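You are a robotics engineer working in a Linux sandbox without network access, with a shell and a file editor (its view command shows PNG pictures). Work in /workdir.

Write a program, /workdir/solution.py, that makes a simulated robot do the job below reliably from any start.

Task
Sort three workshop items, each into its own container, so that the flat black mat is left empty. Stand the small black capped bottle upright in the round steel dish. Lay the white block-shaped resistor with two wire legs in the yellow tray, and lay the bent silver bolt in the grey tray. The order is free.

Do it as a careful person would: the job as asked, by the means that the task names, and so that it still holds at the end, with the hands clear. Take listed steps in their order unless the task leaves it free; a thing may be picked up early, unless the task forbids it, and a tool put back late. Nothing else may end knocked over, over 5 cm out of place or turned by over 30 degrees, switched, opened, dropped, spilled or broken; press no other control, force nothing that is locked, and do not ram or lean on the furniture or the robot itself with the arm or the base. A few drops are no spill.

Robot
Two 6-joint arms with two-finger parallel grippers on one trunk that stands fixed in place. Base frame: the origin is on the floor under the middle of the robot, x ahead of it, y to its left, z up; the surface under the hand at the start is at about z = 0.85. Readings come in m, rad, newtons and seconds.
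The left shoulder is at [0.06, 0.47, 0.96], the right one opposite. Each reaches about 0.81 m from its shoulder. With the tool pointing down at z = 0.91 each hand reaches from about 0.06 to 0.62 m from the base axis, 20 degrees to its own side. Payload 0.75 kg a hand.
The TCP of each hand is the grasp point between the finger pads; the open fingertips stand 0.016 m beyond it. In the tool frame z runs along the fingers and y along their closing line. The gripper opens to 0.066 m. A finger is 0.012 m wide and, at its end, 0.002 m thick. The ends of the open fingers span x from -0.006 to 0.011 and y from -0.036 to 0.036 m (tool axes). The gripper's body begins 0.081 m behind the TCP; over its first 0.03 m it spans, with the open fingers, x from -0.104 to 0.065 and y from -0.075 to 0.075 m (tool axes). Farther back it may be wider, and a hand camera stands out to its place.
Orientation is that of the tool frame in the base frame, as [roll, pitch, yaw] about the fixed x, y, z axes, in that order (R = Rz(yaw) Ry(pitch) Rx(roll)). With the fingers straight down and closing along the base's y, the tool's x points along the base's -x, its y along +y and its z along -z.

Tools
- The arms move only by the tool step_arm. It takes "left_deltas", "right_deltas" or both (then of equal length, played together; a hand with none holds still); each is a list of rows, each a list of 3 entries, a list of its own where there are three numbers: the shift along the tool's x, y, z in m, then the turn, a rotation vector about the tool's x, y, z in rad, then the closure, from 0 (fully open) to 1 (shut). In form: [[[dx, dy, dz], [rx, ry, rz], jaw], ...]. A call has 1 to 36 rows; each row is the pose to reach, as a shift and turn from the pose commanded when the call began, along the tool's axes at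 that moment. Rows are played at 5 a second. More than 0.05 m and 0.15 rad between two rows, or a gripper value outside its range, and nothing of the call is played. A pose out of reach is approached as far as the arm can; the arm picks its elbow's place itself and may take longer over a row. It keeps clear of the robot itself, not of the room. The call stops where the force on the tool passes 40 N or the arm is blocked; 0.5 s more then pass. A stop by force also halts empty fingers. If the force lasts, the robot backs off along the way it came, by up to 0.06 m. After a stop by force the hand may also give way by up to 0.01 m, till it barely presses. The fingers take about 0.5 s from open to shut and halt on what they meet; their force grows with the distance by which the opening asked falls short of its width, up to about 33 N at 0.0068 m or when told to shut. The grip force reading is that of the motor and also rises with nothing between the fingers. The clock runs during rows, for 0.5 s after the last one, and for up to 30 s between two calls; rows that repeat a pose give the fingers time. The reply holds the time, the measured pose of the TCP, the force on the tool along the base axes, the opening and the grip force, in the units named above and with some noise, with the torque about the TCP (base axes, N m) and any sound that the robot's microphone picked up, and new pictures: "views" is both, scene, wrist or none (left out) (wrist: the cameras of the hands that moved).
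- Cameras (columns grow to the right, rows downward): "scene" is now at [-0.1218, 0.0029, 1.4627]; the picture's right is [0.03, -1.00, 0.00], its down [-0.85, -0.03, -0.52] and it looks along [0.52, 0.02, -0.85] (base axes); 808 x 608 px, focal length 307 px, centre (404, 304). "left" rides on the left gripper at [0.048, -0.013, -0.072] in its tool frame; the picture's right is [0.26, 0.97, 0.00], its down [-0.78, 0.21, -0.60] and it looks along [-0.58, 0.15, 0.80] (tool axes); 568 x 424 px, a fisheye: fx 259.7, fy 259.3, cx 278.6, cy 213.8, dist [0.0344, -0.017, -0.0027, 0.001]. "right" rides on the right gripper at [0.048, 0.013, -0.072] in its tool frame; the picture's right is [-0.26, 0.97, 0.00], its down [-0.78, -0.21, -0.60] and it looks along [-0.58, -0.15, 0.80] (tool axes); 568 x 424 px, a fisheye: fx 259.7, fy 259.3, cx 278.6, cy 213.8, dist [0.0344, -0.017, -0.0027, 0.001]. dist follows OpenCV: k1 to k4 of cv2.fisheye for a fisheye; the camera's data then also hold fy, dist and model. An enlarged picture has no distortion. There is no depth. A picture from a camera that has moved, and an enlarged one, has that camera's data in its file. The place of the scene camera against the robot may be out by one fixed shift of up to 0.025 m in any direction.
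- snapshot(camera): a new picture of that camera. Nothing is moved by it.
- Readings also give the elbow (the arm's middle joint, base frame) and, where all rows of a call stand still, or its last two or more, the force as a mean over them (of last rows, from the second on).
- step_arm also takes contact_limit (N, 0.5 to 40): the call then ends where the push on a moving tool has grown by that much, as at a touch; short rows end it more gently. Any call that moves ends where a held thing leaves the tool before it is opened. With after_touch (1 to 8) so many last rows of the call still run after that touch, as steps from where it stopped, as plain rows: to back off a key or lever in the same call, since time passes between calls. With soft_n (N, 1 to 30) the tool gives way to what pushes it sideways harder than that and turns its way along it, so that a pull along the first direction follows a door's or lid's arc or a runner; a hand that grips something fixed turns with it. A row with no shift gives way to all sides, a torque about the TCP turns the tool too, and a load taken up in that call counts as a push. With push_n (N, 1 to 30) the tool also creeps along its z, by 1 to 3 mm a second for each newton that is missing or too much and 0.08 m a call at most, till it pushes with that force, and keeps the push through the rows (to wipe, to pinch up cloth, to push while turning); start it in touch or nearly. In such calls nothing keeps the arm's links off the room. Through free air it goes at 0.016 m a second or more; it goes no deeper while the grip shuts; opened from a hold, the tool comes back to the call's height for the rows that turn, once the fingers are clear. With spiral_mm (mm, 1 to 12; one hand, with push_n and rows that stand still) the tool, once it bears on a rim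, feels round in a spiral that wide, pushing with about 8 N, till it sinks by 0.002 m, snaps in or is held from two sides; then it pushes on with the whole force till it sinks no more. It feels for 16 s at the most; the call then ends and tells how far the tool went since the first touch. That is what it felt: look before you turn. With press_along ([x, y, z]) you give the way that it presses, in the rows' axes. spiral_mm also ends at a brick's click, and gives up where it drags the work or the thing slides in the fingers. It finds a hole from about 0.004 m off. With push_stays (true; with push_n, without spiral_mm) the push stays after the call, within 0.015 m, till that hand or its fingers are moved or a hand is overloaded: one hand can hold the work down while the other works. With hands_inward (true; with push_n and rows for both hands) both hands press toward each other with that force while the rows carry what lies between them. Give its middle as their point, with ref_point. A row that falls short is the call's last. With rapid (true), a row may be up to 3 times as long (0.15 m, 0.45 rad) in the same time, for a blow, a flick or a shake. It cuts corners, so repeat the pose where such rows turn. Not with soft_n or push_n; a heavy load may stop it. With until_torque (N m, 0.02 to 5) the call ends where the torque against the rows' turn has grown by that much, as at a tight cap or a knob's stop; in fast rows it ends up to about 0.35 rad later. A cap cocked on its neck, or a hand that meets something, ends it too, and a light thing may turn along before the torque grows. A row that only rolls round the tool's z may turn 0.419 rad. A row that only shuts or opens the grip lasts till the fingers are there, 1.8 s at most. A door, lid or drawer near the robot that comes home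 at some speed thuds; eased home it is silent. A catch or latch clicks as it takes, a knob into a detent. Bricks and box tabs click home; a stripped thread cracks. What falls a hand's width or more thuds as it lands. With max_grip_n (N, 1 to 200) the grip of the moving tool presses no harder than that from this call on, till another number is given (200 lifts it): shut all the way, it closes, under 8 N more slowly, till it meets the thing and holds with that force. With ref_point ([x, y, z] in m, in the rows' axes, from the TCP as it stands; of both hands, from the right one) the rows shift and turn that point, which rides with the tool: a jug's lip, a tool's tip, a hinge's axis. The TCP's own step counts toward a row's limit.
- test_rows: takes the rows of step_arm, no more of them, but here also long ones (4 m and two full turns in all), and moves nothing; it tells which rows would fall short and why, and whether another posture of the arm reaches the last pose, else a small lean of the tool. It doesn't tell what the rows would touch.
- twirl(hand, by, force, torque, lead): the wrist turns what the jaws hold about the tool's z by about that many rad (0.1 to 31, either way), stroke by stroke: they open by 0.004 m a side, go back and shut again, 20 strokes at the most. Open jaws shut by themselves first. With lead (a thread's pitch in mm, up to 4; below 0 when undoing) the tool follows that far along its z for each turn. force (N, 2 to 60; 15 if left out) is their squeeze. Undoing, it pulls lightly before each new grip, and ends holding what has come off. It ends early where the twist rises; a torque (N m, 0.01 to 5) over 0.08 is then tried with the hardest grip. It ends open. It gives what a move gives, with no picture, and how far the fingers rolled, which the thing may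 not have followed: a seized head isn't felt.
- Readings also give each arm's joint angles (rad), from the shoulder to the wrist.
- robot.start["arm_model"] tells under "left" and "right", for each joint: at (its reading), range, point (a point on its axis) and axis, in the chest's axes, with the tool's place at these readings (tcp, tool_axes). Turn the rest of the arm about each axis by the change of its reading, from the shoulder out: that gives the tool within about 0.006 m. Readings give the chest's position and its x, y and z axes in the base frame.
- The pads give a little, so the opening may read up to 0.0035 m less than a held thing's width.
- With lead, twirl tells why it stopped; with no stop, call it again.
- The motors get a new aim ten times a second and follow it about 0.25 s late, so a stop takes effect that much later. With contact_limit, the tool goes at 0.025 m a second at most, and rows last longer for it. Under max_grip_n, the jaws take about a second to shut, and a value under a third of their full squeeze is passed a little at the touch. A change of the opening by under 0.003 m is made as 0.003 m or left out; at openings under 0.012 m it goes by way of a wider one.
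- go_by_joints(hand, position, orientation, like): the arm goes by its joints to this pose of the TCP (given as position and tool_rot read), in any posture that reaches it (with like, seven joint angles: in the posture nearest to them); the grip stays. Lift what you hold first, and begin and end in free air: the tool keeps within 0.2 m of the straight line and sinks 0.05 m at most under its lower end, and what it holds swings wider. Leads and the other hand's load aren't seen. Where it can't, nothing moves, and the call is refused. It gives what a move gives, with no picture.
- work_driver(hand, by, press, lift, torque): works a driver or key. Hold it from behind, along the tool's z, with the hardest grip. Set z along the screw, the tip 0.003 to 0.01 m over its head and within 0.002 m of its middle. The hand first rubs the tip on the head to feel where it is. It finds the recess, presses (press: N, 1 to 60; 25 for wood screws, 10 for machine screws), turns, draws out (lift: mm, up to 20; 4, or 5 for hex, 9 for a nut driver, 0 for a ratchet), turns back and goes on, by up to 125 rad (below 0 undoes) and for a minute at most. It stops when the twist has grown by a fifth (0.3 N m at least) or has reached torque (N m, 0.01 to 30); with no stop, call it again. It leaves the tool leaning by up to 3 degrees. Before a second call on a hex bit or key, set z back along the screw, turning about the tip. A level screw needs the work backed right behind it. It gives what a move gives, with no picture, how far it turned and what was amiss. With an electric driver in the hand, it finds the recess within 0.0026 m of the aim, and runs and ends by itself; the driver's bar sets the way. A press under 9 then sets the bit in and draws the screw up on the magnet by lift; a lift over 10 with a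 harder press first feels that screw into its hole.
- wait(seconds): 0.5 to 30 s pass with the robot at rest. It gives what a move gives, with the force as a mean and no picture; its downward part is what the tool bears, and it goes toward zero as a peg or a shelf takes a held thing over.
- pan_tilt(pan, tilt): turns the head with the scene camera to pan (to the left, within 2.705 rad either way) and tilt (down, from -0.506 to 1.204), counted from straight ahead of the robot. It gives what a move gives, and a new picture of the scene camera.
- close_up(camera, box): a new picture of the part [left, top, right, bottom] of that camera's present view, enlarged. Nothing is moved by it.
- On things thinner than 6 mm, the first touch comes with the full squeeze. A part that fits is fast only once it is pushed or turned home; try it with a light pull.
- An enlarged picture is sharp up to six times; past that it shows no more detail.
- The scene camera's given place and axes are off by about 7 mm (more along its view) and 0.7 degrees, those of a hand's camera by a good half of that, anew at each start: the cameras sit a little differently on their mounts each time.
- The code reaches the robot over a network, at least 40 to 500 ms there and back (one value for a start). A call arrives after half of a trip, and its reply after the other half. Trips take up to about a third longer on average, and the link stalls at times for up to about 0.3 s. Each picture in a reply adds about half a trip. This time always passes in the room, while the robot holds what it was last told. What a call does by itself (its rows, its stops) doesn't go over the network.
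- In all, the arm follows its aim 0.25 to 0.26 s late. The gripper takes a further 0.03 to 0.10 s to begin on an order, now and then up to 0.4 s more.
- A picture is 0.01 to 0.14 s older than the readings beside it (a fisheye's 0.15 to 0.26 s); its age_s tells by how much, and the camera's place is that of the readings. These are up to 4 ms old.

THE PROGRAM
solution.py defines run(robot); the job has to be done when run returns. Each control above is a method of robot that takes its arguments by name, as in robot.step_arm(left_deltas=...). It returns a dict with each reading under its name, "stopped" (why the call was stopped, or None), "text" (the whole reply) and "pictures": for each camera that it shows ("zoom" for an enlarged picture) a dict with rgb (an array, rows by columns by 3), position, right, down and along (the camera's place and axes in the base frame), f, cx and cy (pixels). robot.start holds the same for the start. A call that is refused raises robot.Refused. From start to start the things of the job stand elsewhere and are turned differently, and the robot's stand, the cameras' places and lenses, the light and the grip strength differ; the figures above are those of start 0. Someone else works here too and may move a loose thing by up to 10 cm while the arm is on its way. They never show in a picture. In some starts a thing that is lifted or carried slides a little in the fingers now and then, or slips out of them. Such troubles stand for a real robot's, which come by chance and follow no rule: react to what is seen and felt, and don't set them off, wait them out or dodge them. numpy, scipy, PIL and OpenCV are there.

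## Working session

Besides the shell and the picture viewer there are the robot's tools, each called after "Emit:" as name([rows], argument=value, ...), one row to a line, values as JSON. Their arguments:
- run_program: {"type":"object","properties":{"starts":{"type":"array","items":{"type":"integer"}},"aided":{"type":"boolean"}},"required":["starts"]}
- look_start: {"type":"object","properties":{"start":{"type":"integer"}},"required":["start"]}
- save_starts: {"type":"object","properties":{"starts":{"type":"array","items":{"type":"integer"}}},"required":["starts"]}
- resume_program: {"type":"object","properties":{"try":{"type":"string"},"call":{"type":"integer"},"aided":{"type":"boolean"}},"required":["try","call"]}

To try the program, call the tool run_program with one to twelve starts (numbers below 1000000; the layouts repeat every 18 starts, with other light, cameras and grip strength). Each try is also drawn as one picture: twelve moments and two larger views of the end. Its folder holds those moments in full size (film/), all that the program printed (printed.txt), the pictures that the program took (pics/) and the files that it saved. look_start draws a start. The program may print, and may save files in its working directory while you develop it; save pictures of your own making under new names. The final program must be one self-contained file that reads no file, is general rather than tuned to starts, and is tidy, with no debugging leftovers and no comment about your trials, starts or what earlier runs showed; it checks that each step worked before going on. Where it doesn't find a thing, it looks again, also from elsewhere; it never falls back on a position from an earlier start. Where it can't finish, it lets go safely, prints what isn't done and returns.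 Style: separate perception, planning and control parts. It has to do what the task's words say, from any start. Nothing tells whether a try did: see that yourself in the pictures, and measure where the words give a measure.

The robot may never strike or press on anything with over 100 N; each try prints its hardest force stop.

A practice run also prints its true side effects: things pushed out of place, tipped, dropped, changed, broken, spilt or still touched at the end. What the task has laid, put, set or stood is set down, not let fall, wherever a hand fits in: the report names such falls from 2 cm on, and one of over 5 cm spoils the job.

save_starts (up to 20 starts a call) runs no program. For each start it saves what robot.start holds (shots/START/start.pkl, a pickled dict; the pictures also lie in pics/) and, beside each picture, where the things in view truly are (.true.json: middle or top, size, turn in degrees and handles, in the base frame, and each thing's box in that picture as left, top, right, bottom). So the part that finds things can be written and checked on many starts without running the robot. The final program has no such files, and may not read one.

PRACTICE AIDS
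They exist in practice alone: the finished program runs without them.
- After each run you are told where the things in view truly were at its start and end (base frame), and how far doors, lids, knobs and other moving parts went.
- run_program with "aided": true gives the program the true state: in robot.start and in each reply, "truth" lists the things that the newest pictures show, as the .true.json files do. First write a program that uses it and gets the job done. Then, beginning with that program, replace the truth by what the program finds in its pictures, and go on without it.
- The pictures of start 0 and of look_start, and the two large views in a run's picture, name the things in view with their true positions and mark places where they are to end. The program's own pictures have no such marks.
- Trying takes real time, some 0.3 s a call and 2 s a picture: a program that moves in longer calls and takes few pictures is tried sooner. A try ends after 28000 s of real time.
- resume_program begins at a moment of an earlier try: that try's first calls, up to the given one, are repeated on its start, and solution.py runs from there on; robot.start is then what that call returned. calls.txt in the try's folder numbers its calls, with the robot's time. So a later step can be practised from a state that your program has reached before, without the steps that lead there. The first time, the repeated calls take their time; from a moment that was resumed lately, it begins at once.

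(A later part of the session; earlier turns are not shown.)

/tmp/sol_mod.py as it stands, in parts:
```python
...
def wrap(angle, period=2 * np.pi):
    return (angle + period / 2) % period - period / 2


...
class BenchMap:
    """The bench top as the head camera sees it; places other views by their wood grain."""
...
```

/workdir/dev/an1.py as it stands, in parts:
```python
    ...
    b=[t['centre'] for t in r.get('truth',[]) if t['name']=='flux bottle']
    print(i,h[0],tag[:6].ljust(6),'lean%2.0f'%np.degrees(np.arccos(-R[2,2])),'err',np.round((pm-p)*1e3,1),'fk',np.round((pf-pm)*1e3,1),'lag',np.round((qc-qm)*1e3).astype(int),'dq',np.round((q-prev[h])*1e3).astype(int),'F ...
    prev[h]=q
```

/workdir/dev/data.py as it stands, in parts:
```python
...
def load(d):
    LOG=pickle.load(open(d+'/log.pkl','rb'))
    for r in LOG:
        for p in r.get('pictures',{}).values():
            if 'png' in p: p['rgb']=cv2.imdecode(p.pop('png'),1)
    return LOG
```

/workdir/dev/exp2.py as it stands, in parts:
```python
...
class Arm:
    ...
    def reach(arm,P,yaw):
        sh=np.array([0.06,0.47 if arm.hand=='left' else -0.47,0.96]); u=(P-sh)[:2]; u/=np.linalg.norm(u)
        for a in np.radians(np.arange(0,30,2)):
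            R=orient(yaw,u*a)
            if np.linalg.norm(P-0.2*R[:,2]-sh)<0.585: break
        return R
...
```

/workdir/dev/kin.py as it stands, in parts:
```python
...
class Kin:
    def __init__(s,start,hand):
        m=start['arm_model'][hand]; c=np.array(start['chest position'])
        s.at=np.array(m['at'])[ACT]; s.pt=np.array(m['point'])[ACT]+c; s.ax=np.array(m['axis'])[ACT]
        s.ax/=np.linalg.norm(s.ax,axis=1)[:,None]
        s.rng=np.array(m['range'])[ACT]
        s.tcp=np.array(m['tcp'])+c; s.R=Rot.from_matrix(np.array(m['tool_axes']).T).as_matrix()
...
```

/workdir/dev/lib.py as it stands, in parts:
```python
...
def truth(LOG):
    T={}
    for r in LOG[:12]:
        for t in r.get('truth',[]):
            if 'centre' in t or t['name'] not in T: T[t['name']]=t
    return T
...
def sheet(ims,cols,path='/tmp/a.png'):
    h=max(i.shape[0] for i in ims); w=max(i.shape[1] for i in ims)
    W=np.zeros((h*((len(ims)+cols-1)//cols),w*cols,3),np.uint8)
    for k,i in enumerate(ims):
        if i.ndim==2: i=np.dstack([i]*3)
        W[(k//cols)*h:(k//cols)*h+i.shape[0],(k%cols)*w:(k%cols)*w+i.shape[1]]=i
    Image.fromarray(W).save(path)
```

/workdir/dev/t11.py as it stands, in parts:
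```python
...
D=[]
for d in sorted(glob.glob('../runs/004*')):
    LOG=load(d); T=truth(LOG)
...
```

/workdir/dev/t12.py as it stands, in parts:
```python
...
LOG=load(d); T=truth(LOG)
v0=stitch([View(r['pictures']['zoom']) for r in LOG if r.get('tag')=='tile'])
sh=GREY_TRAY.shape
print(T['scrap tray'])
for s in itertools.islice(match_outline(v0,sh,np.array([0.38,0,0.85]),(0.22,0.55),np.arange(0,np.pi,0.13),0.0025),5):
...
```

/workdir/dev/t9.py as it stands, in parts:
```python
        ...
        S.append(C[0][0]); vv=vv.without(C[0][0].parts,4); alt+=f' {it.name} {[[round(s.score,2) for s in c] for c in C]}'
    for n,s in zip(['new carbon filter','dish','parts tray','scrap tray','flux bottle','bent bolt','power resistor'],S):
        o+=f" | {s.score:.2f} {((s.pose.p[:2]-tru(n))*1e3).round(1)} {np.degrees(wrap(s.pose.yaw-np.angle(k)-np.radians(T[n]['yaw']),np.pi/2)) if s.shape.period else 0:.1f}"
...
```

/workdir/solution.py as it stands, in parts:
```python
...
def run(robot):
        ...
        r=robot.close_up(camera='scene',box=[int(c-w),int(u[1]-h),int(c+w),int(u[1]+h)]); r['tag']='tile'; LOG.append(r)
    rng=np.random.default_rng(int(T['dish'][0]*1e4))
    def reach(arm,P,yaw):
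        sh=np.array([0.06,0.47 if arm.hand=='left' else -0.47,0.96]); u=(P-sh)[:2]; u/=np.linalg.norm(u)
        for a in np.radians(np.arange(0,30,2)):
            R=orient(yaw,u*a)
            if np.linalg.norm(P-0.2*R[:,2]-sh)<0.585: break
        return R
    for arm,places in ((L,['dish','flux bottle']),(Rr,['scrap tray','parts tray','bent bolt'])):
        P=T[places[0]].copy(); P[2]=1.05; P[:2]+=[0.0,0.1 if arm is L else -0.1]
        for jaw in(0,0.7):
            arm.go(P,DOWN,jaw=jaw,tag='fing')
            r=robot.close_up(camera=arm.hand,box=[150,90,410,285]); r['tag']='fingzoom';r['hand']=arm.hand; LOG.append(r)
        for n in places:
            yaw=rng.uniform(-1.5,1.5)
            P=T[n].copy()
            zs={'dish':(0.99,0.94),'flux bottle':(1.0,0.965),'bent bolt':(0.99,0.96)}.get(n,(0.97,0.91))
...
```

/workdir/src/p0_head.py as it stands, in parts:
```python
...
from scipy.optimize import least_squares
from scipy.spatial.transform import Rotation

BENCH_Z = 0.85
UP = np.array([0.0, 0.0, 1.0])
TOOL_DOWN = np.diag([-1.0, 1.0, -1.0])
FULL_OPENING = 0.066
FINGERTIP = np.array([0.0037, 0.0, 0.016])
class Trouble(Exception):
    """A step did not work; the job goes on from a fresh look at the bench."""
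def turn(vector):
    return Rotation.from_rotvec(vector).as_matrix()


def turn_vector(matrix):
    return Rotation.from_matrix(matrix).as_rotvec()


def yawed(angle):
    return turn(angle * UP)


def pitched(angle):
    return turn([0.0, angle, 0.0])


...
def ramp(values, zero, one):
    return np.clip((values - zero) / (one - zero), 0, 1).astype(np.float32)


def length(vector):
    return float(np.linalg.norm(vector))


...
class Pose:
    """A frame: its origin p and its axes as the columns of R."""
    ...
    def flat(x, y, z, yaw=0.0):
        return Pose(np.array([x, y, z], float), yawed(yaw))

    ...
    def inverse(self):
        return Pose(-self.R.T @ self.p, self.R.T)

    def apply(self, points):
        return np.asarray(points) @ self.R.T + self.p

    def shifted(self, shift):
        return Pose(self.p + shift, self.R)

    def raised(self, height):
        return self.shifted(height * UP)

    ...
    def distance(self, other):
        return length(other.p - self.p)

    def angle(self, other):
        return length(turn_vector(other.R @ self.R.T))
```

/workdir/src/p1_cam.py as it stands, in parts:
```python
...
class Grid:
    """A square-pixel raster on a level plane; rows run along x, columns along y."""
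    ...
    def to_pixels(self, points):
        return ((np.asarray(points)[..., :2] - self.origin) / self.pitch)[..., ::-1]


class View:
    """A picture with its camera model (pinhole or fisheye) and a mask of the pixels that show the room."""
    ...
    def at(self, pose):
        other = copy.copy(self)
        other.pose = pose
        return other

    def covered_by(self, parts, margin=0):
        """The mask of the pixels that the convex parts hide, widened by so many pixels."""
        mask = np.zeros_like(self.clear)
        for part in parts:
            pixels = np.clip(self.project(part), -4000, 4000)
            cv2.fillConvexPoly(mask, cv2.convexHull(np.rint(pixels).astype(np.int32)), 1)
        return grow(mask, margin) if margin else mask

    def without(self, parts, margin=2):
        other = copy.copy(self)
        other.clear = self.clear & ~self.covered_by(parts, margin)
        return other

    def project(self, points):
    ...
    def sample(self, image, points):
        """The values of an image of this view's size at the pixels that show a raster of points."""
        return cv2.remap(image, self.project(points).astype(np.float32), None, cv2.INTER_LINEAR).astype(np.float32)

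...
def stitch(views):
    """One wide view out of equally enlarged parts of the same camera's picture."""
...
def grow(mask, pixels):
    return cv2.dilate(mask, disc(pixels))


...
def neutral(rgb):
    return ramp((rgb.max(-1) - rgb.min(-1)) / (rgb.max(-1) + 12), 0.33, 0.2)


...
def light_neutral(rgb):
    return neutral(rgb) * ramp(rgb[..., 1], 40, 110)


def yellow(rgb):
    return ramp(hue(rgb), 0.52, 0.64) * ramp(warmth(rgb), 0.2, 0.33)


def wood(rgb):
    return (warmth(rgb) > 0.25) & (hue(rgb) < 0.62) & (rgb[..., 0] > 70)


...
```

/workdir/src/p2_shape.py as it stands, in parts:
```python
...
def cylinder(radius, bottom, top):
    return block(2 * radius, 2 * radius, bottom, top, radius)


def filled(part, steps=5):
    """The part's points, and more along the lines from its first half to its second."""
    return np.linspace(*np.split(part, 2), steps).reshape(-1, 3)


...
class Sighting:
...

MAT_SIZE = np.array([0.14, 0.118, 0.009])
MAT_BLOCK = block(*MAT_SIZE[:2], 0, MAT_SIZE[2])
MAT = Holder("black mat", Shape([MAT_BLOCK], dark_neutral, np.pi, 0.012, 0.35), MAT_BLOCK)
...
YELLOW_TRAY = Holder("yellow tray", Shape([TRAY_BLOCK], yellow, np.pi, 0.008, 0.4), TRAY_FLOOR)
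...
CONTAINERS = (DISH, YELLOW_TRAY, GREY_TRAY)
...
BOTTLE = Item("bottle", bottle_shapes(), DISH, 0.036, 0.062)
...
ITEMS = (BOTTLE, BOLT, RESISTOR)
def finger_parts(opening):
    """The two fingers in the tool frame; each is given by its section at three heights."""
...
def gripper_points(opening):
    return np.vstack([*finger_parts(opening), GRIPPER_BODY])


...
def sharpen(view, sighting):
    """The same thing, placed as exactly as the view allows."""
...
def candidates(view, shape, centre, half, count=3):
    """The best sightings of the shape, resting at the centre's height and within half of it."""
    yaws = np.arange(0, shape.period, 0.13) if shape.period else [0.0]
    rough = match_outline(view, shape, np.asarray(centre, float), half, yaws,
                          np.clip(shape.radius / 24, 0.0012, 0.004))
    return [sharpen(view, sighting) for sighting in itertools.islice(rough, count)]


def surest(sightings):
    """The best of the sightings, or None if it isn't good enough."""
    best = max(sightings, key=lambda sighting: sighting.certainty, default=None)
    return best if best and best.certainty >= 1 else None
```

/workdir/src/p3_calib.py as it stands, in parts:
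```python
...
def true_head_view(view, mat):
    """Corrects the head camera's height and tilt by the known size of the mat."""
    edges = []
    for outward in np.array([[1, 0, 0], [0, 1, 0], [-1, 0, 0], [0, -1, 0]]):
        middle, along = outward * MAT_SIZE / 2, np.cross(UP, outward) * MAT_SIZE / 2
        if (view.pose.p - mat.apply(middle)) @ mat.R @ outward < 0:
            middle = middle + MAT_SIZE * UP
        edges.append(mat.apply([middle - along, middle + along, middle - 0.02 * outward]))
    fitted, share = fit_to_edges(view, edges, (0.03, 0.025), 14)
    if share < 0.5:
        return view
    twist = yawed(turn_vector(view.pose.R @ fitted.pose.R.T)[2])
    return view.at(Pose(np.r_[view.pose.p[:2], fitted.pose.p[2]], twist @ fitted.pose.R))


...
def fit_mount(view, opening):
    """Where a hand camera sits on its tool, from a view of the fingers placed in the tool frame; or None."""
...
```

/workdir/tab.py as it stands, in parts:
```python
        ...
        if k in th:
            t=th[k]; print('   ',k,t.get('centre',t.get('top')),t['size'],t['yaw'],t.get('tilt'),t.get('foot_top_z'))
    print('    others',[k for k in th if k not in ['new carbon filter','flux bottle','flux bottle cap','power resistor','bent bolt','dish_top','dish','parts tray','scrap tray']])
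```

View /tmp/a.png

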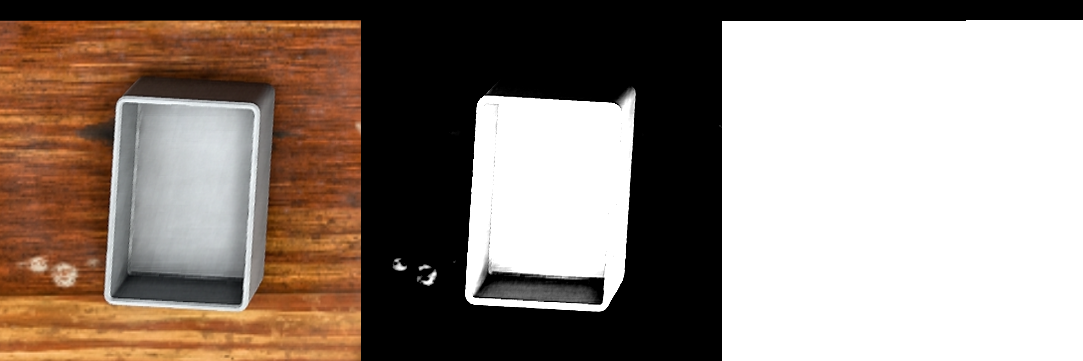

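```bash
cd /workdir/src && python - <<'E'
def sub(f,a,b):
    s=open(f).read(); assert s.count(a)==1,(f,a,s.count(a)); open(f,'w').write(s.replace(a,b))
sub('p1_cam.py','return neutral(rgb) * ramp(rgb[..., 1], 40, 110)','return neutral(rgb) * (0.7 * ramp(rgb[..., 1], 15, 35) + 0.3 * ramp(rgb[..., 1], 90, 140))')
sub('p3_calib.py','outward * MAT_SIZE / 2, np.cross(UP, outward) * MAT_SIZE / 2','outward * half, np.cross(UP, outward) * half')
sub('p3_calib.py','''    edges = []
    for outward''','''    edges, half = [], MAT_SIZE / 2 - [MAT_EDGE_ROUNDING, 0, 0]
    for outward''')
sub('p2_shape.py','MAT_SIZE = np.array([0.14, 0.118, 0.009])\n','MAT_SIZE, MAT_EDGE_ROUNDING = np.array([0.14, 0.118, 0.009]), 0.0005\n')
E
cat > p5_scene.py <<'E'
# ---------------------------------------------------------------------------------------------------
# Perception: what lies where
# ---------------------------------------------------------------------------------------------------

WORK_CENTRE, WORK_HALF = np.array([0.39, 0.02, BENCH_Z]), np.array([0.24, 0.54])


def inside(part, points):
    """How far the points lie inside the convex part's outline as seen from above; below 0 outside."""
    walls = ConvexHull(part[:, :2]).equations
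    return -(np.atleast_2d(points)[:, :2] @ walls[:, :2].T + walls[:, 2]).max(1)


def follow(view, sighting):
    """The thing found again near its last known place, or None."""
    again = sharpen(view, sighting)
    return again if again.certainty >= 1 else None


class Scene:
    """The mat, the containers and the items, as the head camera last saw them."""

    def __init__(self, view):
        self.first = self.view = view
        self.seen = {}
        self.update(view)

    def update(self, view):
        self.view = view
        for holder in (MAT, *CONTAINERS):
            self.seen[holder] = self._find_holder(holder)
        found = []
        for item in ITEMS:
            self.seen[item] = self._find_item(item, view.without([part for other in found for part in other.parts], 4))
            found += filter(None, [self.seen[item]])

    def _find_holder(self, holder):
        last = self.seen.get(holder)
        again = last and follow(self.view, last)
        if again and again.score > 0.85 * last.score:
            return again
        return surest(candidates(self.view, holder.shape, WORK_CENTRE, WORK_HALF))

    def _find_item(self, item, view):
        """Looks on the mat, in the containers and on the bench; off the mat only what is new counts."""
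        sightings = []
        for holder in (MAT, item.home, None, *(other for other in CONTAINERS if other is not item.home)):
            if holder is None:
                centre, half = WORK_CENTRE, WORK_HALF
            elif self.seen[holder]:
                centre, half = np.r_[self.seen[holder].pose.p[:2], holder.floor_z], holder.shape.radius
            else:
                continue
            for shape in item.shapes:
                sightings += [sighting for sighting in candidates(view, shape, centre, half)
                              if self.holder_at(sighting.pose.p) is holder and (holder is MAT or self._is_new(sighting))]
            if holder is item.home and surest(sightings) and surest(sightings).certainty > 1.6:
                break
        return surest(sightings)

    def _is_new(self, sighting):
        mask = self.view.covered_by(sighting.parts) > 0
        change = np.abs(self.view.rgb[mask].astype(float) - self.first.rgb[mask]).max(1)
        return mask.any() and np.mean(change > 25) > 0.3

    def floor(self, holder):
        return self.seen[holder].pose.apply(holder.floor)

    def holder_at(self, point):
        """The container or mat under the point; None on the bare bench."""
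        for holder in (*CONTAINERS, MAT):
            if self.seen[holder] and inside(self.floor(holder), point) > 0:
                return holder
        return None

    def is_home(self, item):
        sighting = self.seen[item]
        return bool(sighting and self.holder_at(sighting.pose.p) is item.home and not sighting.shape.righted
                    and inside(self.floor(item.home), np.vstack(sighting.parts)).min() > -0.003)

    def parts_except(self, item):
        return [part for other in ITEMS if other is not item and self.seen[other] for part in self.seen[other].parts]


class Terrain:
    """The heights of all that stands on the bench besides one item, for keeping clear of it."""

    def __init__(self, scene, item):
        self.grid = Grid(WORK_CENTRE, WORK_HALF + 0.1, 0.002, BENCH_Z)
        self.known = np.full(self.grid.count, BENCH_Z, np.float32)
        for holder in (MAT, *CONTAINERS):
            if scene.seen[holder]:
                self._fill(*scene.seen[holder].parts)
                self._fill(scene.floor(holder))
        for part in scene.parts_except(item):
            self._fill(part)
        heights = self.known + self._clutter(scene)
        self.exact = heights
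        self.wary = np.mean([heights, *(grow(heights, cells) for cells in (1, 2, 3, 4))], axis=0)
        self.wide = grow(heights, 7)

    def _fill(self, part):
        outline = cv2.convexHull(np.rint(self.grid.to_pixels(part) * 16).astype(np.int32))
        cv2.fillConvexPoly(self.known, outline, float(part[:, 2].max()), shift=4)

    def _clutter(self, scene):
        """How tall anything unknown may be at each place, by what it hides from the head camera."""
        view = scene.view
        holders, items = ([part for thing in things if scene.seen[thing] for part in scene.seen[thing].parts]
                          for things in ((MAT, *CONTAINERS), ITEMS))
        rgb = cv2.GaussianBlur(view.rgb, (0, 0), 1).astype(np.float32)
        strange = ~wood(rgb) & (view.covered_by(holders, 4) == 0) & (view.clear > 0)
        if scene.seen[YELLOW_TRAY]:
            strange |= (yellow(rgb) < 0.5) & (view.covered_by([scene.floor(YELLOW_TRAY)]) > 0)
        strange = (strange & (view.covered_by(items, 4) == 0)).astype(np.float32)
        points, step = self.grid.points(), 0.002
        points[..., 2] = self.known
        solid, height = np.ones(self.grid.count, bool), np.zeros(self.grid.count, np.float32)
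        for rise in np.arange(step, 0.06, step):
            solid &= view.sample(strange, points + rise * UP) > 0.5
            height += step * solid
        return height

    def gap(self, heights, points):
        """How far the lowest of the points stays above the given heights."""
        cells = np.clip(np.rint(self.grid.to_pixels(points))[:, ::-1].astype(int), 0, self.grid.count - 1)
        return float(np.min(points[:, 2] - heights[tuple(cells.T)]))


E
cat > p6_plan.py <<'E'
# ---------------------------------------------------------------------------------------------------
# Planning
# ---------------------------------------------------------------------------------------------------

EASY_SPAN, LONGEST_SPAN = 0.56, 0.585
HOVER = 0.02
RELAY_COST = 3.0


class Linkage:
    """An arm's geometry. Joints: waist, upper arm from upright, elbow bend, forearm roll, wrist pitch and roll."""
    LOWEST = np.array([-2.9, -1.5, 0.4, -2.9, 0.3, -2.85])
    HIGHEST = np.array([2.9, 1.3, 2.8, 2.9, 2.08, 2.85])

    def __init__(self, model, chest):
        shoulder, elbow, wrist = np.array(model["point"])[[1, 3, 5]]
        self.shoulder = shoulder + chest
        self.upper, self.fore, self.hand = length(elbow - shoulder), length(wrist - elbow), length(model["tcp"] - wrist)

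    def wrist(self, pose):
        return pose.p - self.hand * pose.R[:, 2] - self.shoulder

    def pose(self, joints):
        upper = yawed(joints[0]) @ pitched(joints[1])
        fore = upper @ pitched(joints[2])
        tool = fore @ Rotation.from_euler("ZYZ", joints[3:]).as_matrix()
        return Pose(self.shoulder + self.upper * upper[:, 2] + self.fore * fore[:, 2] + self.hand * tool[:, 2], tool)

    def joints(self, pose):
        wrist = self.wrist(pose)
        bend = np.arccos(np.clip((wrist @ wrist - self.upper ** 2 - self.fore ** 2) / (2 * self.upper * self.fore), -1, 1))
        waist = np.arctan2(wrist[1], wrist[0])
        lift = (np.arctan2(length(wrist[:2]), wrist[2])
                - np.arctan2(self.fore * np.sin(bend), self.upper + self.fore * np.cos(bend)))
        rest = (yawed(waist) @ pitched(lift + bend)).T @ pose.R
        return np.r_[waist, lift, bend, Rotation.from_matrix(rest).as_euler("ZYZ")]

    def within_reach(self, pose):
        """The pose, drawn toward the shoulder if it lies too far out."""
        wrist = self.wrist(pose)
        room = np.sqrt(max((LONGEST_SPAN + 0.006) ** 2 - wrist[2] ** 2, 0))
        return pose.shifted(np.r_[wrist[:2] * min(room / length(wrist[:2]) - 1, 0), 0])

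    def strain(self, pose):
        """The cost of holding the tool like this; infinite out of reach."""
        span = length(self.wrist(pose))
        if span > LONGEST_SPAN:
            return np.inf
        joints = self.joints(pose)
        if np.any(joints < self.LOWEST) or np.any(joints > self.HIGHEST):
            return np.inf
        return (max(span - EASY_SPAN, 0) / 0.02) ** 2 + 0.25 * (joints[5] / 2.5) ** 4


@dataclass
class Grasp:
    hand: str
    item: Item
    seen: Sighting
    tool: Pose             # in the frame of the thing as it is seen
    cost: float

    @property
    def shape(self):
        """The thing's shape once it has been set down."""
        return self.item.shapes[0] if self.seen.shape.righted else self.seen.shape

    @property
    def hold(self):
        """The tool in the frame of that shape."""
        return self.seen.shape.righted.inverse() @ self.tool if self.seen.shape.righted else self.tool


@dataclass
class Target:
    holder: Holder         # None for a stop on the way, from where the other hand takes over
    pose: Pose
    cost: float


class Planner:
    """Chooses how to move one item, weighing reach, lean of the tool and room for the fingers."""

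    def __init__(self, linkages, scene, item):
        self.linkages, self.scene, self.item = linkages, scene, item
        self.terrain = Terrain(scene, item)

    def _crowding(self, points):
        return (min(self.terrain.gap(self.terrain.wary, points) + 0.0005, 0) / 0.003) ** 2

    def _tool_cost(self, hand, tool, opening, rise):
        strain = sum(self.linkages[hand].strain(tool.raised(height)) for height in (0, rise)) / 2
        if strain == np.inf:
            return strain
        lean = np.arccos(np.clip(-tool.R[2, 2], -1, 1))
        return strain + (lean / 0.6) ** 2 + self._crowding(tool.apply(gripper_points(opening)))

    def grasps(self):
        seen = self.scene.seen[self.item]
        pitches = np.radians(np.arange(-60, 61, 6))
        rolls = np.radians([0, -5, 5, -10, 10] if seen.shape.period and not seen.shape.righted else [0])
        fingers = np.vstack(finger_parts(self.item.opening))
        for site, flip, pitch, roll in itertools.product(seen.shape.sites, (0, np.pi), pitches, rolls):
            axes = site.R @ yawed(flip) @ turn([roll, 0, 0]) @ pitched(pitch) @ TOOL_DOWN
            tool = Pose(site.p - axes @ FINGERTIP, axes)
            tool = tool.raised(site.p[2] - tool.apply(fingers)[:, 2].min())
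            for hand in self.linkages:
                cost = (roll / 0.14) ** 2 + self._tool_cost(hand, seen.pose @ tool, self.item.opening,
                                                            seen.shape.height + HOVER - site.p[2])
                if cost < np.inf:
                    yield Grasp(hand, self.item, seen, tool, cost)

    def _outline(self, shape):
        return np.vstack([filled(part) for part in shape.parts])

    def home_targets(self, shape):
        """Places in the item's container, near its middle and along its length."""
        holder, outline = self.item.home, self._outline(shape)
        middle = self.scene.seen[holder].pose.raised(holder.floor_z - BENCH_Z)
        if not shape.period:
            return [Target(holder, Pose.flat(*middle.p, yaw), 0.0) for yaw in np.arange(0, 2 * np.pi, np.pi / 12)]
        targets = []
        for flip in (0, np.pi):
            poses = [(middle @ Pose.flat(x, y, 0, flip + yaw), (x * x + y * y) / 0.012 ** 2 + (yaw / 0.3) ** 2)
                     for x, y, yaw in itertools.product(np.arange(-3, 4) * 0.003, np.arange(-3, 4) * 0.003,
                                                        np.arange(-2, 3) * 0.1)]
            options = [Target(holder, pose, cost + self._crowding(pose.apply(outline))) for pose, cost in poses]
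            targets += sorted(options, key=lambda target: target.cost)[:10]
        return targets

    def relay_targets(self, shape, hand):
        """Free places on the bench from where the other hand reaches the item."""
        other = next(linkage for name, linkage in self.linkages.items() if name != hand)
        outline, room = self._outline(shape), cylinder(shape.radius + 0.005, 0, 0)
        room = np.vstack([room * share for share in np.linspace(0, 1, 6)])
        spots = []
        for x, y in itertools.product(np.arange(0.22, 0.46, 0.01), np.arange(-0.12, 0.121, 0.01)):
            place = np.array([x, y, BENCH_Z])
            if self.terrain.gap(self.terrain.wide, place + room) > -0.005 and self.scene.is_bench(place + room):
                spans = [length((place - linkage.shoulder)[:2]) for linkage in (other, self.linkages[hand])]
                spots.append((sum(max(span - 0.5, 0) ** 2 for span in spans) / 0.07 ** 2, place))
        return [Target(None, Pose.flat(*place, yaw), RELAY_COST + cost)
                for cost, place in sorted(spots, key=lambda spot: spot[0])[:2]
                for yaw in np.arange(0, 2 * np.pi, np.pi / 6)]

    def _placing_cost(self, grasp, target):
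        rise = (target.holder.shape.height if target.holder else 0) + HOVER
        return target.cost + self._tool_cost(grasp.hand, target.pose @ grasp.hold, release_opening(self.item), rise)

    def best(self, grasps):
        """The cheapest pair of a grasp and a target, or None."""
        targets, least, choice = {}, np.inf, None
        for grasp in sorted(grasps, key=lambda grasp: grasp.cost):
            if grasp.cost >= least:
                break
            if grasp.hand not in targets:
                targets[grasp.hand] = self.home_targets(grasp.shape) + self.relay_targets(grasp.shape, grasp.hand)
            for target in targets[grasp.hand]:
                if grasp.cost + target.cost < least and (cost := grasp.cost + self._placing_cost(grasp, target)) < least:
                    least, choice = cost, (grasp, target)
        return choice

    def route(self, hand, start, goal, points):
        """Tool poses from start to goal that keep the points (in the tool frame) above all in between."""
        linkage = self.linkages[hand]
        poses = straight_route(linkage, start, goal)
        needed = np.array([pose.p[2] + max(0.015 - self.terrain.gap(self.terrain.wide, pose.apply(points)), 0)
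                           for pose in poses])
        heights = np.minimum(np.maximum.accumulate(needed), np.maximum.accumulate(needed[::-1])[::-1])
        return [start, *(pose.raised(height - pose.p[2]) for pose, height in zip(poses, heights)), goal]


def release_opening(item):
    return item.width + 0.012


def straight_route(linkage, start, goal):
    """Tool poses along the straight line, turning as the wrist's joints allow."""
    first, last = linkage.joints(start), linkage.joints(goal)
    count = 2 + int(max(start.distance(goal) / 0.015, np.abs(last - first).max() / 0.1))
    return [Pose(start.p + share * (goal.p - start.p), linkage.pose(first + share * (last - first)).R)
            for share in np.linspace(0, 1, count)]


E
cat > p7_ctl.py <<'E'
# ---------------------------------------------------------------------------------------------------
# Control
# ---------------------------------------------------------------------------------------------------

class Friction:
    """How far each joint's command has to lead the joint before it moves, backward and forward."""

    def __init__(self, linkage):
        self.linkage = linkage
        self.learned = np.zeros((2, 6))

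    def lead(self, joints, forward):
        lever = length(self.linkage.wrist(self.linkage.pose(joints))[:2]) - 0.45
        usual = np.array([[-2.3, -37 - 81 * lever, -14, -1.5, -3, -3], [2.3, -5.5 - 41 * lever, -0.5, 1.5, 3, 3]])
        return (usual / 1000 + self.learned)[forward.astype(int), np.arange(6)]

    def learn(self, joints, forward, moved, lead):
        """Takes in the lead at which the joints that were to move have come to rest."""
        surprise = np.clip(lead - self.lead(joints, forward), -0.012, 0.012) * moved
        self.learned += np.where([~forward, forward], 0.9, 0.4) * surprise


class Arm:
    """One arm with its gripper. Poses are true ones; the readings are off by a bias that pictures reveal."""

    def __init__(self, robot, hand):
        self.robot, self.hand = robot, hand
        self.linkage = Linkage(robot.start["arm_model"][hand], robot.start["chest position"])
        self.friction = Friction(self.linkage)
        self.bias = Pose.flat(0, 0, 0)
        self._read(robot.start)
        self.command, self.asked_opening = self.reading, self.opening

    def _read(self, reply):
        self.reply = reply
        self.reading = Pose(np.array(reply[self.hand + "_position"]),
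                            Rotation.from_euler("xyz", reply[self.hand + "_tool_rot"]).as_matrix())
        self.opening = reply[self.hand + "_opening"]

    @property
    def pose(self):
        return Pose(self.reading.p + self.bias.p, self.bias.R @ self.reading.R)

    def is_at(self, pose):
        self.bias = Pose(pose.p - self.reading.p, pose.R @ self.reading.R.T)

    def _as_read(self, pose):
        return self.linkage.within_reach(Pose(pose.p - self.bias.p, self.bias.R.T @ pose.R))

    def _play(self, commands, **options):
        """Plays commanded poses as rows; tells whether all of them were played."""
        jaw = float(np.clip(1 - self.asked_opening / FULL_OPENING, 0, 1))
        steps = [self.command.inverse() @ command for command in commands]
        rows = [[step.p.tolist(), turn_vector(step.R).tolist(), jaw] for step in steps]
        self._read(self.robot.step_arm(**{self.hand + "_deltas": rows}, **options))
        cut_short = bool(self.reply["stopped"]) or "is now the measured" in self.reply["text"]
        self.command = self.reading if cut_short else commands[-1]
        return not cut_short

    def _schedule(self, poses, pace):
        """Joint angles for each row along the poses, starting and ending gently."""
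        corners = np.array([self.linkage.joints(pose) for pose in (self.reading, *map(self._as_read, poses))])
        corners[1:] = np.clip(corners[1:], Linkage.LOWEST - 0.1, Linkage.HIGHEST + 0.1)
        ends = [self.linkage.pose(joints) for joints in corners]
        way = np.cumsum([0] + [max(a.distance(b) / pace, a.angle(b) / 0.1, 1e-6) for a, b in itertools.pairwise(ends)])
        count = int(np.ceil(way[-1])) + (2 if way[-1] > 1 else 0)
        speeds = np.minimum(np.minimum(np.arange(count) + 1, count - np.arange(count)) / 3, 1)
        marks = np.cumsum(np.r_[0, speeds]) / speeds.sum() * way[-1]
        return np.array([np.interp(marks, way, column) for column in corners.T]).T

    def move(self, *poses, pace=0.022, learn=True, **options):
        """Goes through the poses, each joint led by what its friction takes; tells whether it got to the end."""
        path = self._schedule(poses, pace)
        lead = self.linkage.joints(self.command) - path[0]
        anchor, forward, moved, commands = path[0].copy(), np.zeros(6, bool), np.zeros(6, bool), []
        for joints in path[1:]:
            going = np.abs(joints - anchor) > 0.0012
            forward = np.where(going, joints > anchor, forward)
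            anchor, moved = np.where(going, joints, anchor), moved | going
            lead = np.where(moved, self.friction.lead(joints, forward), lead)
            commands.append(self.linkage.pose(joints + lead))
        commands += commands[-1:] * 2
        while commands:
            batch, commands = (commands, []) if len(commands) <= 30 else (commands[:26], commands[26:])
            if not self._play(batch, **{key: value for key, value in options.items() if key != "views" or not commands}):
                return False
        if learn:
            joints = self.linkage.joints(self.reading)
            self.friction.learn(joints, forward, moved, self.linkage.joints(self.command) - joints)
        return True

    def settle(self, pose, tolerance=0.001):
        """Small moves till the tool is at the pose."""
        for _ in range(4):
            if self.pose.distance(pose) < tolerance and self.pose.angle(pose) < 0.02:
                return
            self.move(pose, pace=0.008)

    def set_opening(self, opening, **options):
        self.asked_opening = opening
        self._play([self.command] * 4, **options)

    def hold_still(self, **options):
        self._play([self.command], **options)

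    def go_by_joints(self, pose):
        """Also makes sure of the commanded pose, which is not among the readings."""
        orientation = Rotation.from_matrix(pose.R).as_euler("xyz").tolist()
        self._read(self.robot.go_by_joints(hand=self.hand, position=pose.p.tolist(), orientation=orientation))
        self.command = pose


class HandCamera:
    """Takes pictures with an arm's camera and corrects the arm's pose by them."""

    def __init__(self, arm):
        self.arm, self.mount = arm, None

    def calibrate(self):
        arm = self.arm
        view = View(arm.robot.close_up(camera=arm.hand, box=[150, 90, 410, 285])["pictures"]["zoom"])
        self.mount = fit_mount(view.at(arm.reading.inverse() @ view.pose), arm.opening)
        return self.mount is not None

    def look(self, bench):
        arm = self.arm
        view = View(arm.robot.snapshot(camera=arm.hand)["pictures"][arm.hand]).at(self.mount)
        view = view.without([np.vstack([finger, finger[-4:] + [0.03, 0, 0]]) for finger in finger_parts(arm.opening)], 3)
        placed = bench.place(view.at(arm.pose @ self.mount), (0.02, 0.07))
        if placed:
            arm.is_at(placed.pose @ self.mount.inverse())
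        return view.at(arm.pose @ self.mount)


class HeadCamera:
    """Takes sharp, wide pictures of the bench, always from the same place."""

    def __init__(self, robot):
        self.robot, self.pose = robot, None
        self.whole = View(robot.pan_tilt(pan=0.0, tilt=0.9)["pictures"]["scene"])

    def look(self):
        half = np.array([0.37, 0.2775]) * self.whole.focal
        middles = self.whole.project(WORK_CENTRE - [0.03, 0, 0]) + np.outer([-0.5, 0, 0.5], [self.whole.focal[0], 0])
        boxes = np.rint(np.c_[middles - half, middles + half]).astype(int).tolist()
        view = stitch([View(self.robot.close_up(camera="scene", box=box)["pictures"]["zoom"]) for box in boxes])
        if self.pose is None:
            mat = surest(candidates(view, MAT.shape, WORK_CENTRE, WORK_HALF))
            self.pose = true_head_view(view, mat.pose).pose if mat else view.pose
        return view.at(self.pose)


E
cat > p8_task.py <<'E'
# ---------------------------------------------------------------------------------------------------
# Task
# ---------------------------------------------------------------------------------------------------

SIDES = {"left": 1, "right": -1}


class Job:
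    def __init__(self, robot):
        self.arms = {hand: Arm(robot, hand) for hand in SIDES}
        self.cameras = {hand: HandCamera(arm) for hand, arm in self.arms.items()}
        self.linkages = {hand: arm.linkage for hand, arm in self.arms.items()}
        for arm in self.arms.values():
            self.park(arm)
        self.head = HeadCamera(robot)
        self.scene = Scene(self.head.look())
        self.bench = BenchMap(self.scene.view)

    def park(self, arm, planner=None):
        rest = Pose(np.array([0.27, 0.52 * SIDES[arm.hand], 1.1]), TOOL_DOWN)
        if planner:
            arm.move(*planner.route(arm.hand, arm.pose, rest, gripper_points(arm.opening)), pace=0.028)
        else:
            arm.move(*straight_route(arm.linkage, arm.pose, rest), pace=0.028)
        arm.go_by_joints(arm.reading)

    def calibrate(self, arm):
        camera = self.cameras[arm.hand]
        for x, y in ((0.27, 0.44), (0.24, 0.38), (0.3, 0.5)):
            if camera.mount:
                return
            arm.move(Pose(np.array([x, y * SIDES[arm.hand], 1.0]), TOOL_DOWN))
            if camera.calibrate():
                camera.look(self.bench)
        if not camera.mount:
            raise Trouble("the fingers can't be made out")

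    def travel(self, arm, planner, goal, points):
        for _ in range(3):
            if arm.move(*planner.route(arm.hand, arm.pose, goal, points)):
                return
            if arm.asked_opening == 0:
                self.check_hold(arm, planner.item)
        raise Trouble("the arm is held up")

    def check_hold(self, arm, item):
        if not item.width - 0.005 < arm.opening < item.width + 0.004:
            raise Trouble(f"the {item.name} is not held")

    def pick(self, arm, planner, grasp):
        item, seen = grasp.item, grasp.seen
        clear = seen.shape.height - grasp.tool.apply(FINGERTIP)[2]
        arm.asked_opening = item.opening
        self.travel(arm, planner, (seen.pose @ grasp.tool).raised(clear + HOVER), gripper_points(item.opening))
        for height in (clear + 0.005, 0.004, None):
            view = self.cameras[arm.hand].look(self.bench).without(self.scene.parts_except(item))
            seen = follow(view, seen)
            if not seen or seen.pose.distance(grasp.seen.pose) > 0.012:
                raise Trouble(f"the {item.name} is no longer where it was")
            goal = seen.pose @ grasp.tool
            arm.settle(goal.raised(arm.pose.p[2] - goal.p[2]), 0.002)
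            if height:
                arm.settle(goal.raised(height), 0.0015)
        arm.move(goal.raised(-0.0005), pace=0.003, learn=False)
        self.cameras[arm.hand].look(self.bench)
        arm.set_opening(0.0)
        self.check_hold(arm, item)
        self.cameras[arm.hand].look(self.bench)
        arm.move(goal.raised(0.02), pace=0.008)
        self.check_hold(arm, item)
        self.cameras[arm.hand].look(self.bench)

    def place(self, arm, planner, grasp, target):
        item, holder = grasp.item, target.holder
        held = [grasp.hold.inverse().apply(filled(part)) for part in grasp.shape.parts]
        goal = target.pose @ grasp.hold
        clear = BENCH_Z + holder.shape.height - target.pose.p[2] if holder else 0.0
        self.travel(arm, planner, goal.raised(clear + HOVER), np.vstack([gripper_points(item.width), *held]))
        for height in (clear + 0.005, 0.005, None):
            self.check_hold(arm, item)
            view = self.cameras[arm.hand].look(self.bench).without([arm.pose.apply(part) for part in held], 6)
            if holder:
                seen = follow(view, self.scene.seen[holder])
                if not seen or seen.pose.distance(self.scene.seen[holder].pose) > 0.008:
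                    print("holder moved?")
            arm.settle(goal.raised(arm.pose.p[2] - goal.p[2]), 0.002)
            if height:
                arm.settle(goal.raised(height), 0.0015)
        arm.move(goal, pace=0.003, learn=False)
        self.cameras[arm.hand].look(self.bench)
        arm.set_opening(release_opening(item))
        arm.move(goal.raised(grasp.shape.height + 0.01), pace=0.008)
        self.cameras[arm.hand].look(self.bench)

    def transfer(self, item):
        planner = Planner(self.linkages, self.scene, item)
        choice = planner.best(planner.grasps())
        if not choice:
            raise Trouble(f"the {item.name} is out of reach")
        grasp, target = choice
        arm = self.arms[grasp.hand]
        try:
            self.calibrate(arm)
            self.pick(arm, planner, grasp)
            self.place(arm, planner, grasp, target)
        finally:
            if arm.asked_opening == 0:
                arm.set_opening(item.opening)
            arm.move(arm.pose.raised(0.04), pace=0.01)
            self.park(arm, Planner(self.linkages, self.scene, None))

    def do(self):
        for _ in range(7):
            left = [item for item in ITEMS if not self.scene.is_home(item) and self.scene.seen[item]]
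            if not left:
                break
            try:
                self.transfer(left[0])
            except Trouble as trouble:
                print(trouble)
            self.scene.update(self.head.look())
        print("not home:", [item.name for item in ITEMS if not self.scene.is_home(item)])


def run(robot):
    Job(robot).do()
E
python - <<'E'
def sub(f,a,b):
    s=open(f).read(); assert s.count(a)==1,(f,a,s.count(a)); open(f,'w').write(s.replace(a,b))
sub('p0_head.py','from scipy.spatial.transform','from scipy.spatial import ConvexHull\nfrom scipy.spatial.transform')
sub('p5_scene.py','''    def is_home(''','''    def is_bench(self, points):
        """Whether the head camera sees wood at most of the points."""
        return wood(self.view.sample(self.view.rgb, points[None])).mean() > 0.8

    def is_home(''')
E
cat > ../dev/t13.py <<'E'
from lib import *
# planner on the recorded surveys
for d in sorted(glob.glob('../runs/004*')):
    LOG=load(d); T=truth(LOG); t0=time.time(); st=LOG[0]
    v0=stitch([View(r['pictures']['zoom']) for r in LOG if r.get('tag')=='tile'])
    v=true_head_view(v0,surest(candidates(v0,MAT.shape,WORK_CENTRE,WORK_HALF)).pose)
    S=Scene(v); print(d,'%.1fs'%(time.time()-t0),[(k.name,round(s.score,2),round(np.degrees(s.pose.yaw))) if s else None for k,s in S.seen.items()],T['scrap tray']['yaw'])
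    L={h:Linkage(st['arm_model'][h],st['chest position']) for h in SIDES}
    for it in ITEMS:
        t0=time.time(); P=Planner(L,S,it); t1=time.time(); c=P.best(P.grasps())
        if not c: print('  none'); continue
        g,t=c; tool=g.seen.pose@g.tool
        print('  ',it.name,g.hand,'cost %.2f %.2f'%(g.cost,P._placing_cost(g,t)),'lean %.0f roll %.0f'%(np.degrees(np.arccos(-tool.R[2,2])),np.degrees(np.arcsin(tool.R[2,1]))),t.holder and t.holder.name,((S.seen[it.home].pose.inverse()@t.pose).p*1e3).round(),L[g.hand].joints(tool),L[g.hand].joints(t.pose@g.hold)[[2,5]],'%.1f %.1fs'%(t1-t0,time.time()-t1))
        S.seen[it]=Sighting(g.shape,t.pose,1)
        if it is BOTTLE: H=P.terrain
    if d[-2:] in('21','30'): sheet([np.clip((H.exact-0.85)*5000,0,255).astype(np.uint8)[::-1,::-1].repeat(2,0).repeat(2,1)],1,'/tmp/h%s.png'%d[-2:])
E
cd ../dev && python t13.py
```

```text
../runs/004_start20 5.8s [('black mat', 0.84, 180), ('steel dish', 0.85, 0), ('yellow tray', 0.91, 77), ('grey tray', 0.83, 121), ('bottle', 0.6, 0), ('bolt', 0.55, 3), ('resistor', 0.73, 164)] -60.0
   bottle left cost 0.76 0.76 lean 30 roll 0 steel dish [0. 0. 4.] [-0.93  0.92  0.92  0.1   0.79 -0.19] [ 1.83 -0.17] 0.5 0.5s
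   bolt right cost 0.00 0.00 lean 0 roll 0 grey tray [0. 0. 2.] [0.85 0.82 1.06 0.   1.26 0.15] [1.92 0.85] 0.5 0.2s
   resistor right cost 0.01 0.14 lean 0 roll 0 yellow tray [-3. -3.  2.] [0.91 0.94 0.85 0.   1.35 1.18] [ 1.65 -0.6 ] 0.4 0.1s
../runs/004_start21 6.0s [('black mat', 0.84, 179), ('steel dish', 0.9, 0), ('yellow tray', 0.89, 7), ('grey tray', 0.86, 155), ('bottle', 0.64, 0), ('bolt', 0.58, 2), ('resistor', 0.55, 99)] -25.0
   bottle left cost 0.01 0.00 lean 0 roll 0 steel dish [0. 0. 4.] [-0.73  0.88  0.91  0.    1.35  0.84] [ 1.75 -0.13] 0.4 0.2s
   bolt right cost 0.50 0.50 lean 24 roll 0 grey tray [0. 0. 2.] [ 1.06  1.    0.8  -0.19  0.96  0.46] [1.63 1.22] 0.5 0.3s
   resistor left cost 1.18 1.66 lean 30 roll -5 yellow tray [3. 0. 2.] [-0.65  0.51  1.69 -0.66  0.71  1.2 ] [ 0.72 -1.12] 0.3 0.2s
../runs/004_start26 4.7s [('black mat', 0.85, 179), ('steel dish', 0.88, 0), ('yellow tray', 0.91, 137), ('grey tray', 0.8, 62), ('bottle', 0.63, 0), ('bolt', 0.6, 3), ('resistor', 0.58, 90)] -118.0
   bottle left cost 0.00 0.00 lean 0 roll 0 steel dish [0. 0. 4.] [-0.72  0.64  1.33 -0.    1.18  0.06] [2.17 0.12] 0.3 0.2s
   bolt left cost 0.18 0.13 lean 12 roll 0 grey tray [0. 0. 2.] [-1.    0.67  1.35  0.23  1.16 -1.78] [0.83 0.51] 0.4 0.2s
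   resistor left cost 0.00 3.00 lean 0 roll 0 None [192. -45.   0.] [-0.86  0.51  1.59 -0.    1.04  0.7 ] [ 1.11 -0.18] 0.5 0.3s
../runs/004_start27 5.8s [('black mat', 0.84, 180), ('steel dish', 0.88, 0), ('yellow tray', 0.89, 95), ('grey tray', 0.88, 146), ('bottle', 0.66, 0), ('bolt', 0.58, 2), ('resistor', 0.61, 139)] -34.0
   bottle left cost 0.12 0.12 lean 12 roll 0 steel dish [0. 0. 4.] [-0.77  0.86  0.96 -0.    1.12  0.01] [1.81 0.08] 0.4 0.2s
   bolt right cost 0.38 0.13 lean 12 roll 0 grey tray [0. 0. 2.] [ 0.98  1.01  0.72 -0.07  1.2   0.32] [1.97 0.96] 0.5 0.2s
   resistor left cost 0.00 3.46 lean 0 roll 0 None [187. 158.   0.] [-0.86  0.85  1.02 -0.    1.27 -0.14] [0.8  0.97] 0.5 0.1s
../runs/004_start30 5.7s [('black mat', 0.84, -180), ('steel dish', 0.83, 0), ('yellow tray', 0.87, 168), ('grey tray', 0.86, 177), ('bottle', 0.6, 0), ('bolt', 0.63, 3), ('resistor', 0.66, 50)] -4.0
   bottle left cost 0.34 0.12 lean 12 roll 0 steel dish [0. 0. 4.] [-0.95  0.93  0.82 -0.02  1.18  0.1 ] [1.74 0.13] 0.4 0.3s
   bolt right cost 0.00 0.00 lean 0 roll 0 grey tray [0. 0. 2.] [ 0.97  0.76  1.17 -0.    1.21  0.28] [2.1  0.19] 0.4 0.2s
   resistor right cost 0.00 0.36 lean 0 roll 0 yellow tray [-6. -0.  2.] [ 1.05  0.92  0.89 -0.    1.33  0.19] [1.29 0.91] 0.4 0.2s
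../runs/004_start33 6.1s [('black mat', 0.83, 180), ('steel dish', 0.76, 0), ('yellow tray', 0.9, 101), ('grey tray', 0.86, 54), ('bottle', 0.64, 0), ('bolt', 0.56, 3), ('resistor', 0.69, 29)] -126.0
   bottle right cost 0.76 1.26 lean 30 roll 0 steel dish [0. 0. 4.] [ 0.79  0.88  0.99 -0.01  0.75  0.01] [0.74 0.03] 0.5 0.3s
   bolt right cost 0.04 0.01 lean 0 roll 0 grey tray [0. 0. 2.] [ 0.79  0.97  0.79 -0.    1.38  0.11] [ 1.82 -1.11] 0.4 0.1s
   resistor right cost 0.04 0.23 lean 6 roll 0 yellow tray [-3. -3.  2.] [ 0.9   0.96  0.82 -0.04  1.27  0.41] [ 0.98 -1.26] 0.4 0.1s
../runs/004_start35 6.0s [('black mat', 0.87, 0), ('steel dish', 0.88, 0), ('yellow tray', 0.91, 13), ('grey tray', 0.92, 168), ('bottle', 0.63, 0), ('bolt', 0.61, 3), ('resistor', 0.51, 90)] 167.0
   bottle left cost 0.49 0.49 lean 24 roll 0 steel dish [0. 0. 4.] [-0.96  0.89  0.94 -0.05  0.89  0.11] [ 2.11 -0.11] 0.5 0.5s
   bolt right cost 0.00 0.00 lean 0 roll 0 grey tray [0. 0. 2.] [0.92 0.71 1.25 0.   1.17 0.24] [2.31 0.23] 0.5 0.2s
   resistor right cost 0.00 0.01 lean 0 roll 0 yellow tray [0. 0. 2.] [ 1.01  0.83  1.05  0.    1.26 -0.56] [1.74 0.18] 0.4 0.1s
```

```bash
cd /workdir && cat > dev/rec.py <<'E'


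# ---- development recorder (not part of the final program) ----
import pickle, traceback, time
np.set_printoptions(suppress=True, precision=1, linewidth=200)
LOG, EV, TXT, TRUTH = [], [], [], {}
def note(*a): TXT.append('[%d %.0fs] ' % (len(LOG) - 1, NOW[0]) + ' '.join(str(x) for x in a))
NOW = [0.0]
class Proxy:
    def __init__(s, robot):
        s._r = robot; s.start = robot.start; s.Refused = robot.Refused; LOG.append(robot.start)
    def __getattr__(s, name):
        def call(**k):
            try: r = getattr(s._r, name)(**k)
            except s.Refused as e:
                note('REFUSED', name, e); raise
            LOG.append(dict(r, call=name, args=k)); NOW[0] = r.get('time_s', NOW[0])
            for t in r.get('truth', []):
                if 'centre' in t and t['name'] in ('flux bottle', 'bent bolt', 'power resistor', 'parts tray', 'scrap tray', 'steel parts dish'):
                    o = TRUTH.get(t['name'])
                    if o is None or length(np.subtract(o['centre'], t['centre'])) > 0.0012 or abs(o['yaw'] - t['yaw']) > 1.5 or abs(o['tilt'] - t['tilt']) > 1.5:
                        note('   truth', t['name'], t['centre'], 'yaw', t['yaw'], 'tilt', t['tilt'], t['foot_top_z']); TRUTH[t['name']] = t
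            if r.get('stopped') or 'is now the measured' in r.get('text', ''): note('STOP', r['stopped'], '|', r['text'].split('time_s')[0][:260].replace('\n', ' '))
            if 'sound' in r.get('text', '').lower(): note('SOUND', [l for l in r['text'].split('\n') if 'sound' in l.lower()])
            return r
        return call
def hook(owner, name):
    def deco(f):
        old = owner[name] if isinstance(owner, dict) else getattr(owner, name)
        new = lambda *a, **k: f(old, *a, **k)
        owner.__setitem__(name, new) if isinstance(owner, dict) else setattr(owner, name, new)
    return deco
def P(p): return (np.array(p) * 1e3).round(1)
def T(pose): return (pose.p.copy(), pose.R.copy())
@hook(Arm, 'move')
def _(old, s, *poses, **k):
    ok = old(s, *poses, **k); g = poses[-1]
    note(' move', s.hand[0], 'tip', P(g.apply(FINGERTIP)), 'err', P(s.pose.p - g.p), '%.1fdeg' % np.degrees(s.pose.angle(g)), 'F', np.array(s.reply[s.hand + '_wrist_force']).round(), 'op %.1f' % (s.opening * 1e3), '' if ok else 'CUT')
    return ok
@hook(Arm, 'set_opening')
def _(old, s, o, **k):
    old(s, o, **k); note(' grip', s.hand[0], o, '-> %.1f' % (s.opening * 1e3), s.reply[s.hand + '_grip_force'], 'tip', P(s.pose.apply(FINGERTIP)))
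@hook(BenchMap, 'place')
def _(old, s, v, sp):
    r = old(s, v, sp)
    if r is None: note('PLACE FAILED')
    return r
@hook(HandCamera, 'look')
def _(old, s, *a, **k):
    b = s.arm.pose; v = old(s, *a, **k); a = s.arm
    note(' look', a.hand[0], 'tip', P(a.pose.apply(FINGERTIP)), 'shift', P(a.pose.apply(FINGERTIP) - b.apply(FINGERTIP)), '%.1fdeg' % np.degrees(b.angle(a.pose)), 'bias', P(a.bias.p), np.degrees(turn_vector(a.bias.R)))
    EV.append(('look', len(LOG) - 1, a.hand, T(v.pose), T(a.pose), a.opening)); return v
@hook(HandCamera, 'calibrate')
def _(old, s):
    r = old(s); note(' mount', s.mount and P(s.mount.p)); return r
@hook(globals(), 'follow')
def _(old, v, s):
    r = old(v, s); q = r or sharpen(v, s)
    if v.fisheye is not None or r is None: note('  follow', '' if r else 'LOST', '%.2f' % q.score, 'shift', P(q.pose.p - s.pose.p)[:2], '%.1fdeg' % np.degrees(wrap(q.pose.yaw - s.pose.yaw)))
    EV.append(('follow', len(LOG) - 1, key(s.shape), T(s.pose), T(q.pose), q.score)); return r
def key(shape):
    for t in (MAT, *CONTAINERS):
        if t.shape is shape: return (t.name, 0)
    for t in ITEMS:
        if shape in t.shapes: return (t.name, t.shapes.index(shape))
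@hook(Scene, 'update')
def _(old, s, v):
    old(s, v); EV.append(('scene', len(LOG) - 1, T(v.pose), {k.name: q and (key(q.shape), T(q.pose), q.score) for k, q in s.seen.items()}))
    note('SCENE', '; '.join(k.name.split()[0] + (' -' if q is None else ' %d %.2f %s y%.0f' % (key(q.shape)[1], q.score, P(q.pose.p).round().astype(int), np.degrees(q.pose.yaw))) for k, q in s.seen.items()), 'home', [s.is_home(i) for i in ITEMS])
@hook(Planner, 'best')
def _(old, s, gs):
    c = old(s, gs)
    if c:
        g, t = c; tool = g.seen.pose @ g.tool
        note('PLAN', s.item.name, g.hand, 'cost %.2f %.2f' % (g.cost, s._placing_cost(g, t)), 'lean %.0f roll %.0f' % (np.degrees(np.arccos(min(1, -tool.R[2, 2]))), np.degrees(np.arcsin(tool.R[2, 1]))), t.holder and t.holder.name, P(t.pose.p), 'y%.0f' % np.degrees(t.pose.yaw))
        EV.append(('plan', len(LOG) - 1, key(g.shape), g.hand, T(g.hold), T(t.pose)))
    return c
_tinit = Trouble.__init__
Trouble.__init__ = lambda s, *a: (note('TROUBLE', *a), _tinit(s, *a))[1]
_run = run
def run(robot):
    try: _run(Proxy(robot))
    except BaseException:
        note(traceback.format_exc()); raise
    finally:
        open('dev.txt', 'w').write('\n'.join(TXT) + '\n')
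        for r in LOG:
            r['pictures'] = {c: dict({k: v for k, v in p.items() if k != 'rgb'}, png=cv2.imencode('.png', p['rgb'])[1]) for c, p in r.get('pictures', {}).items()}
        pickle.dump(LOG, open('log.pkl', 'wb')); pickle.dump(EV, open('ev.pkl', 'wb'))
E
cat > build.sh <<'E'
#!/bin/bash
cd /workdir; cat src/p*.py > solution.py; [ "$1" = dev ] && cat dev/rec.py >> solution.py; python -c "import ast;ast.parse(open('solution.py').read())"; wc -l solution.py
E
chmod +x build.sh; ./build.sh dev; df -h /workdir | tail -1; du -sh runs
```

```text
1374 solution.py
/dev/vda        252G  1.8G   80G   3% /
329M	runs
```

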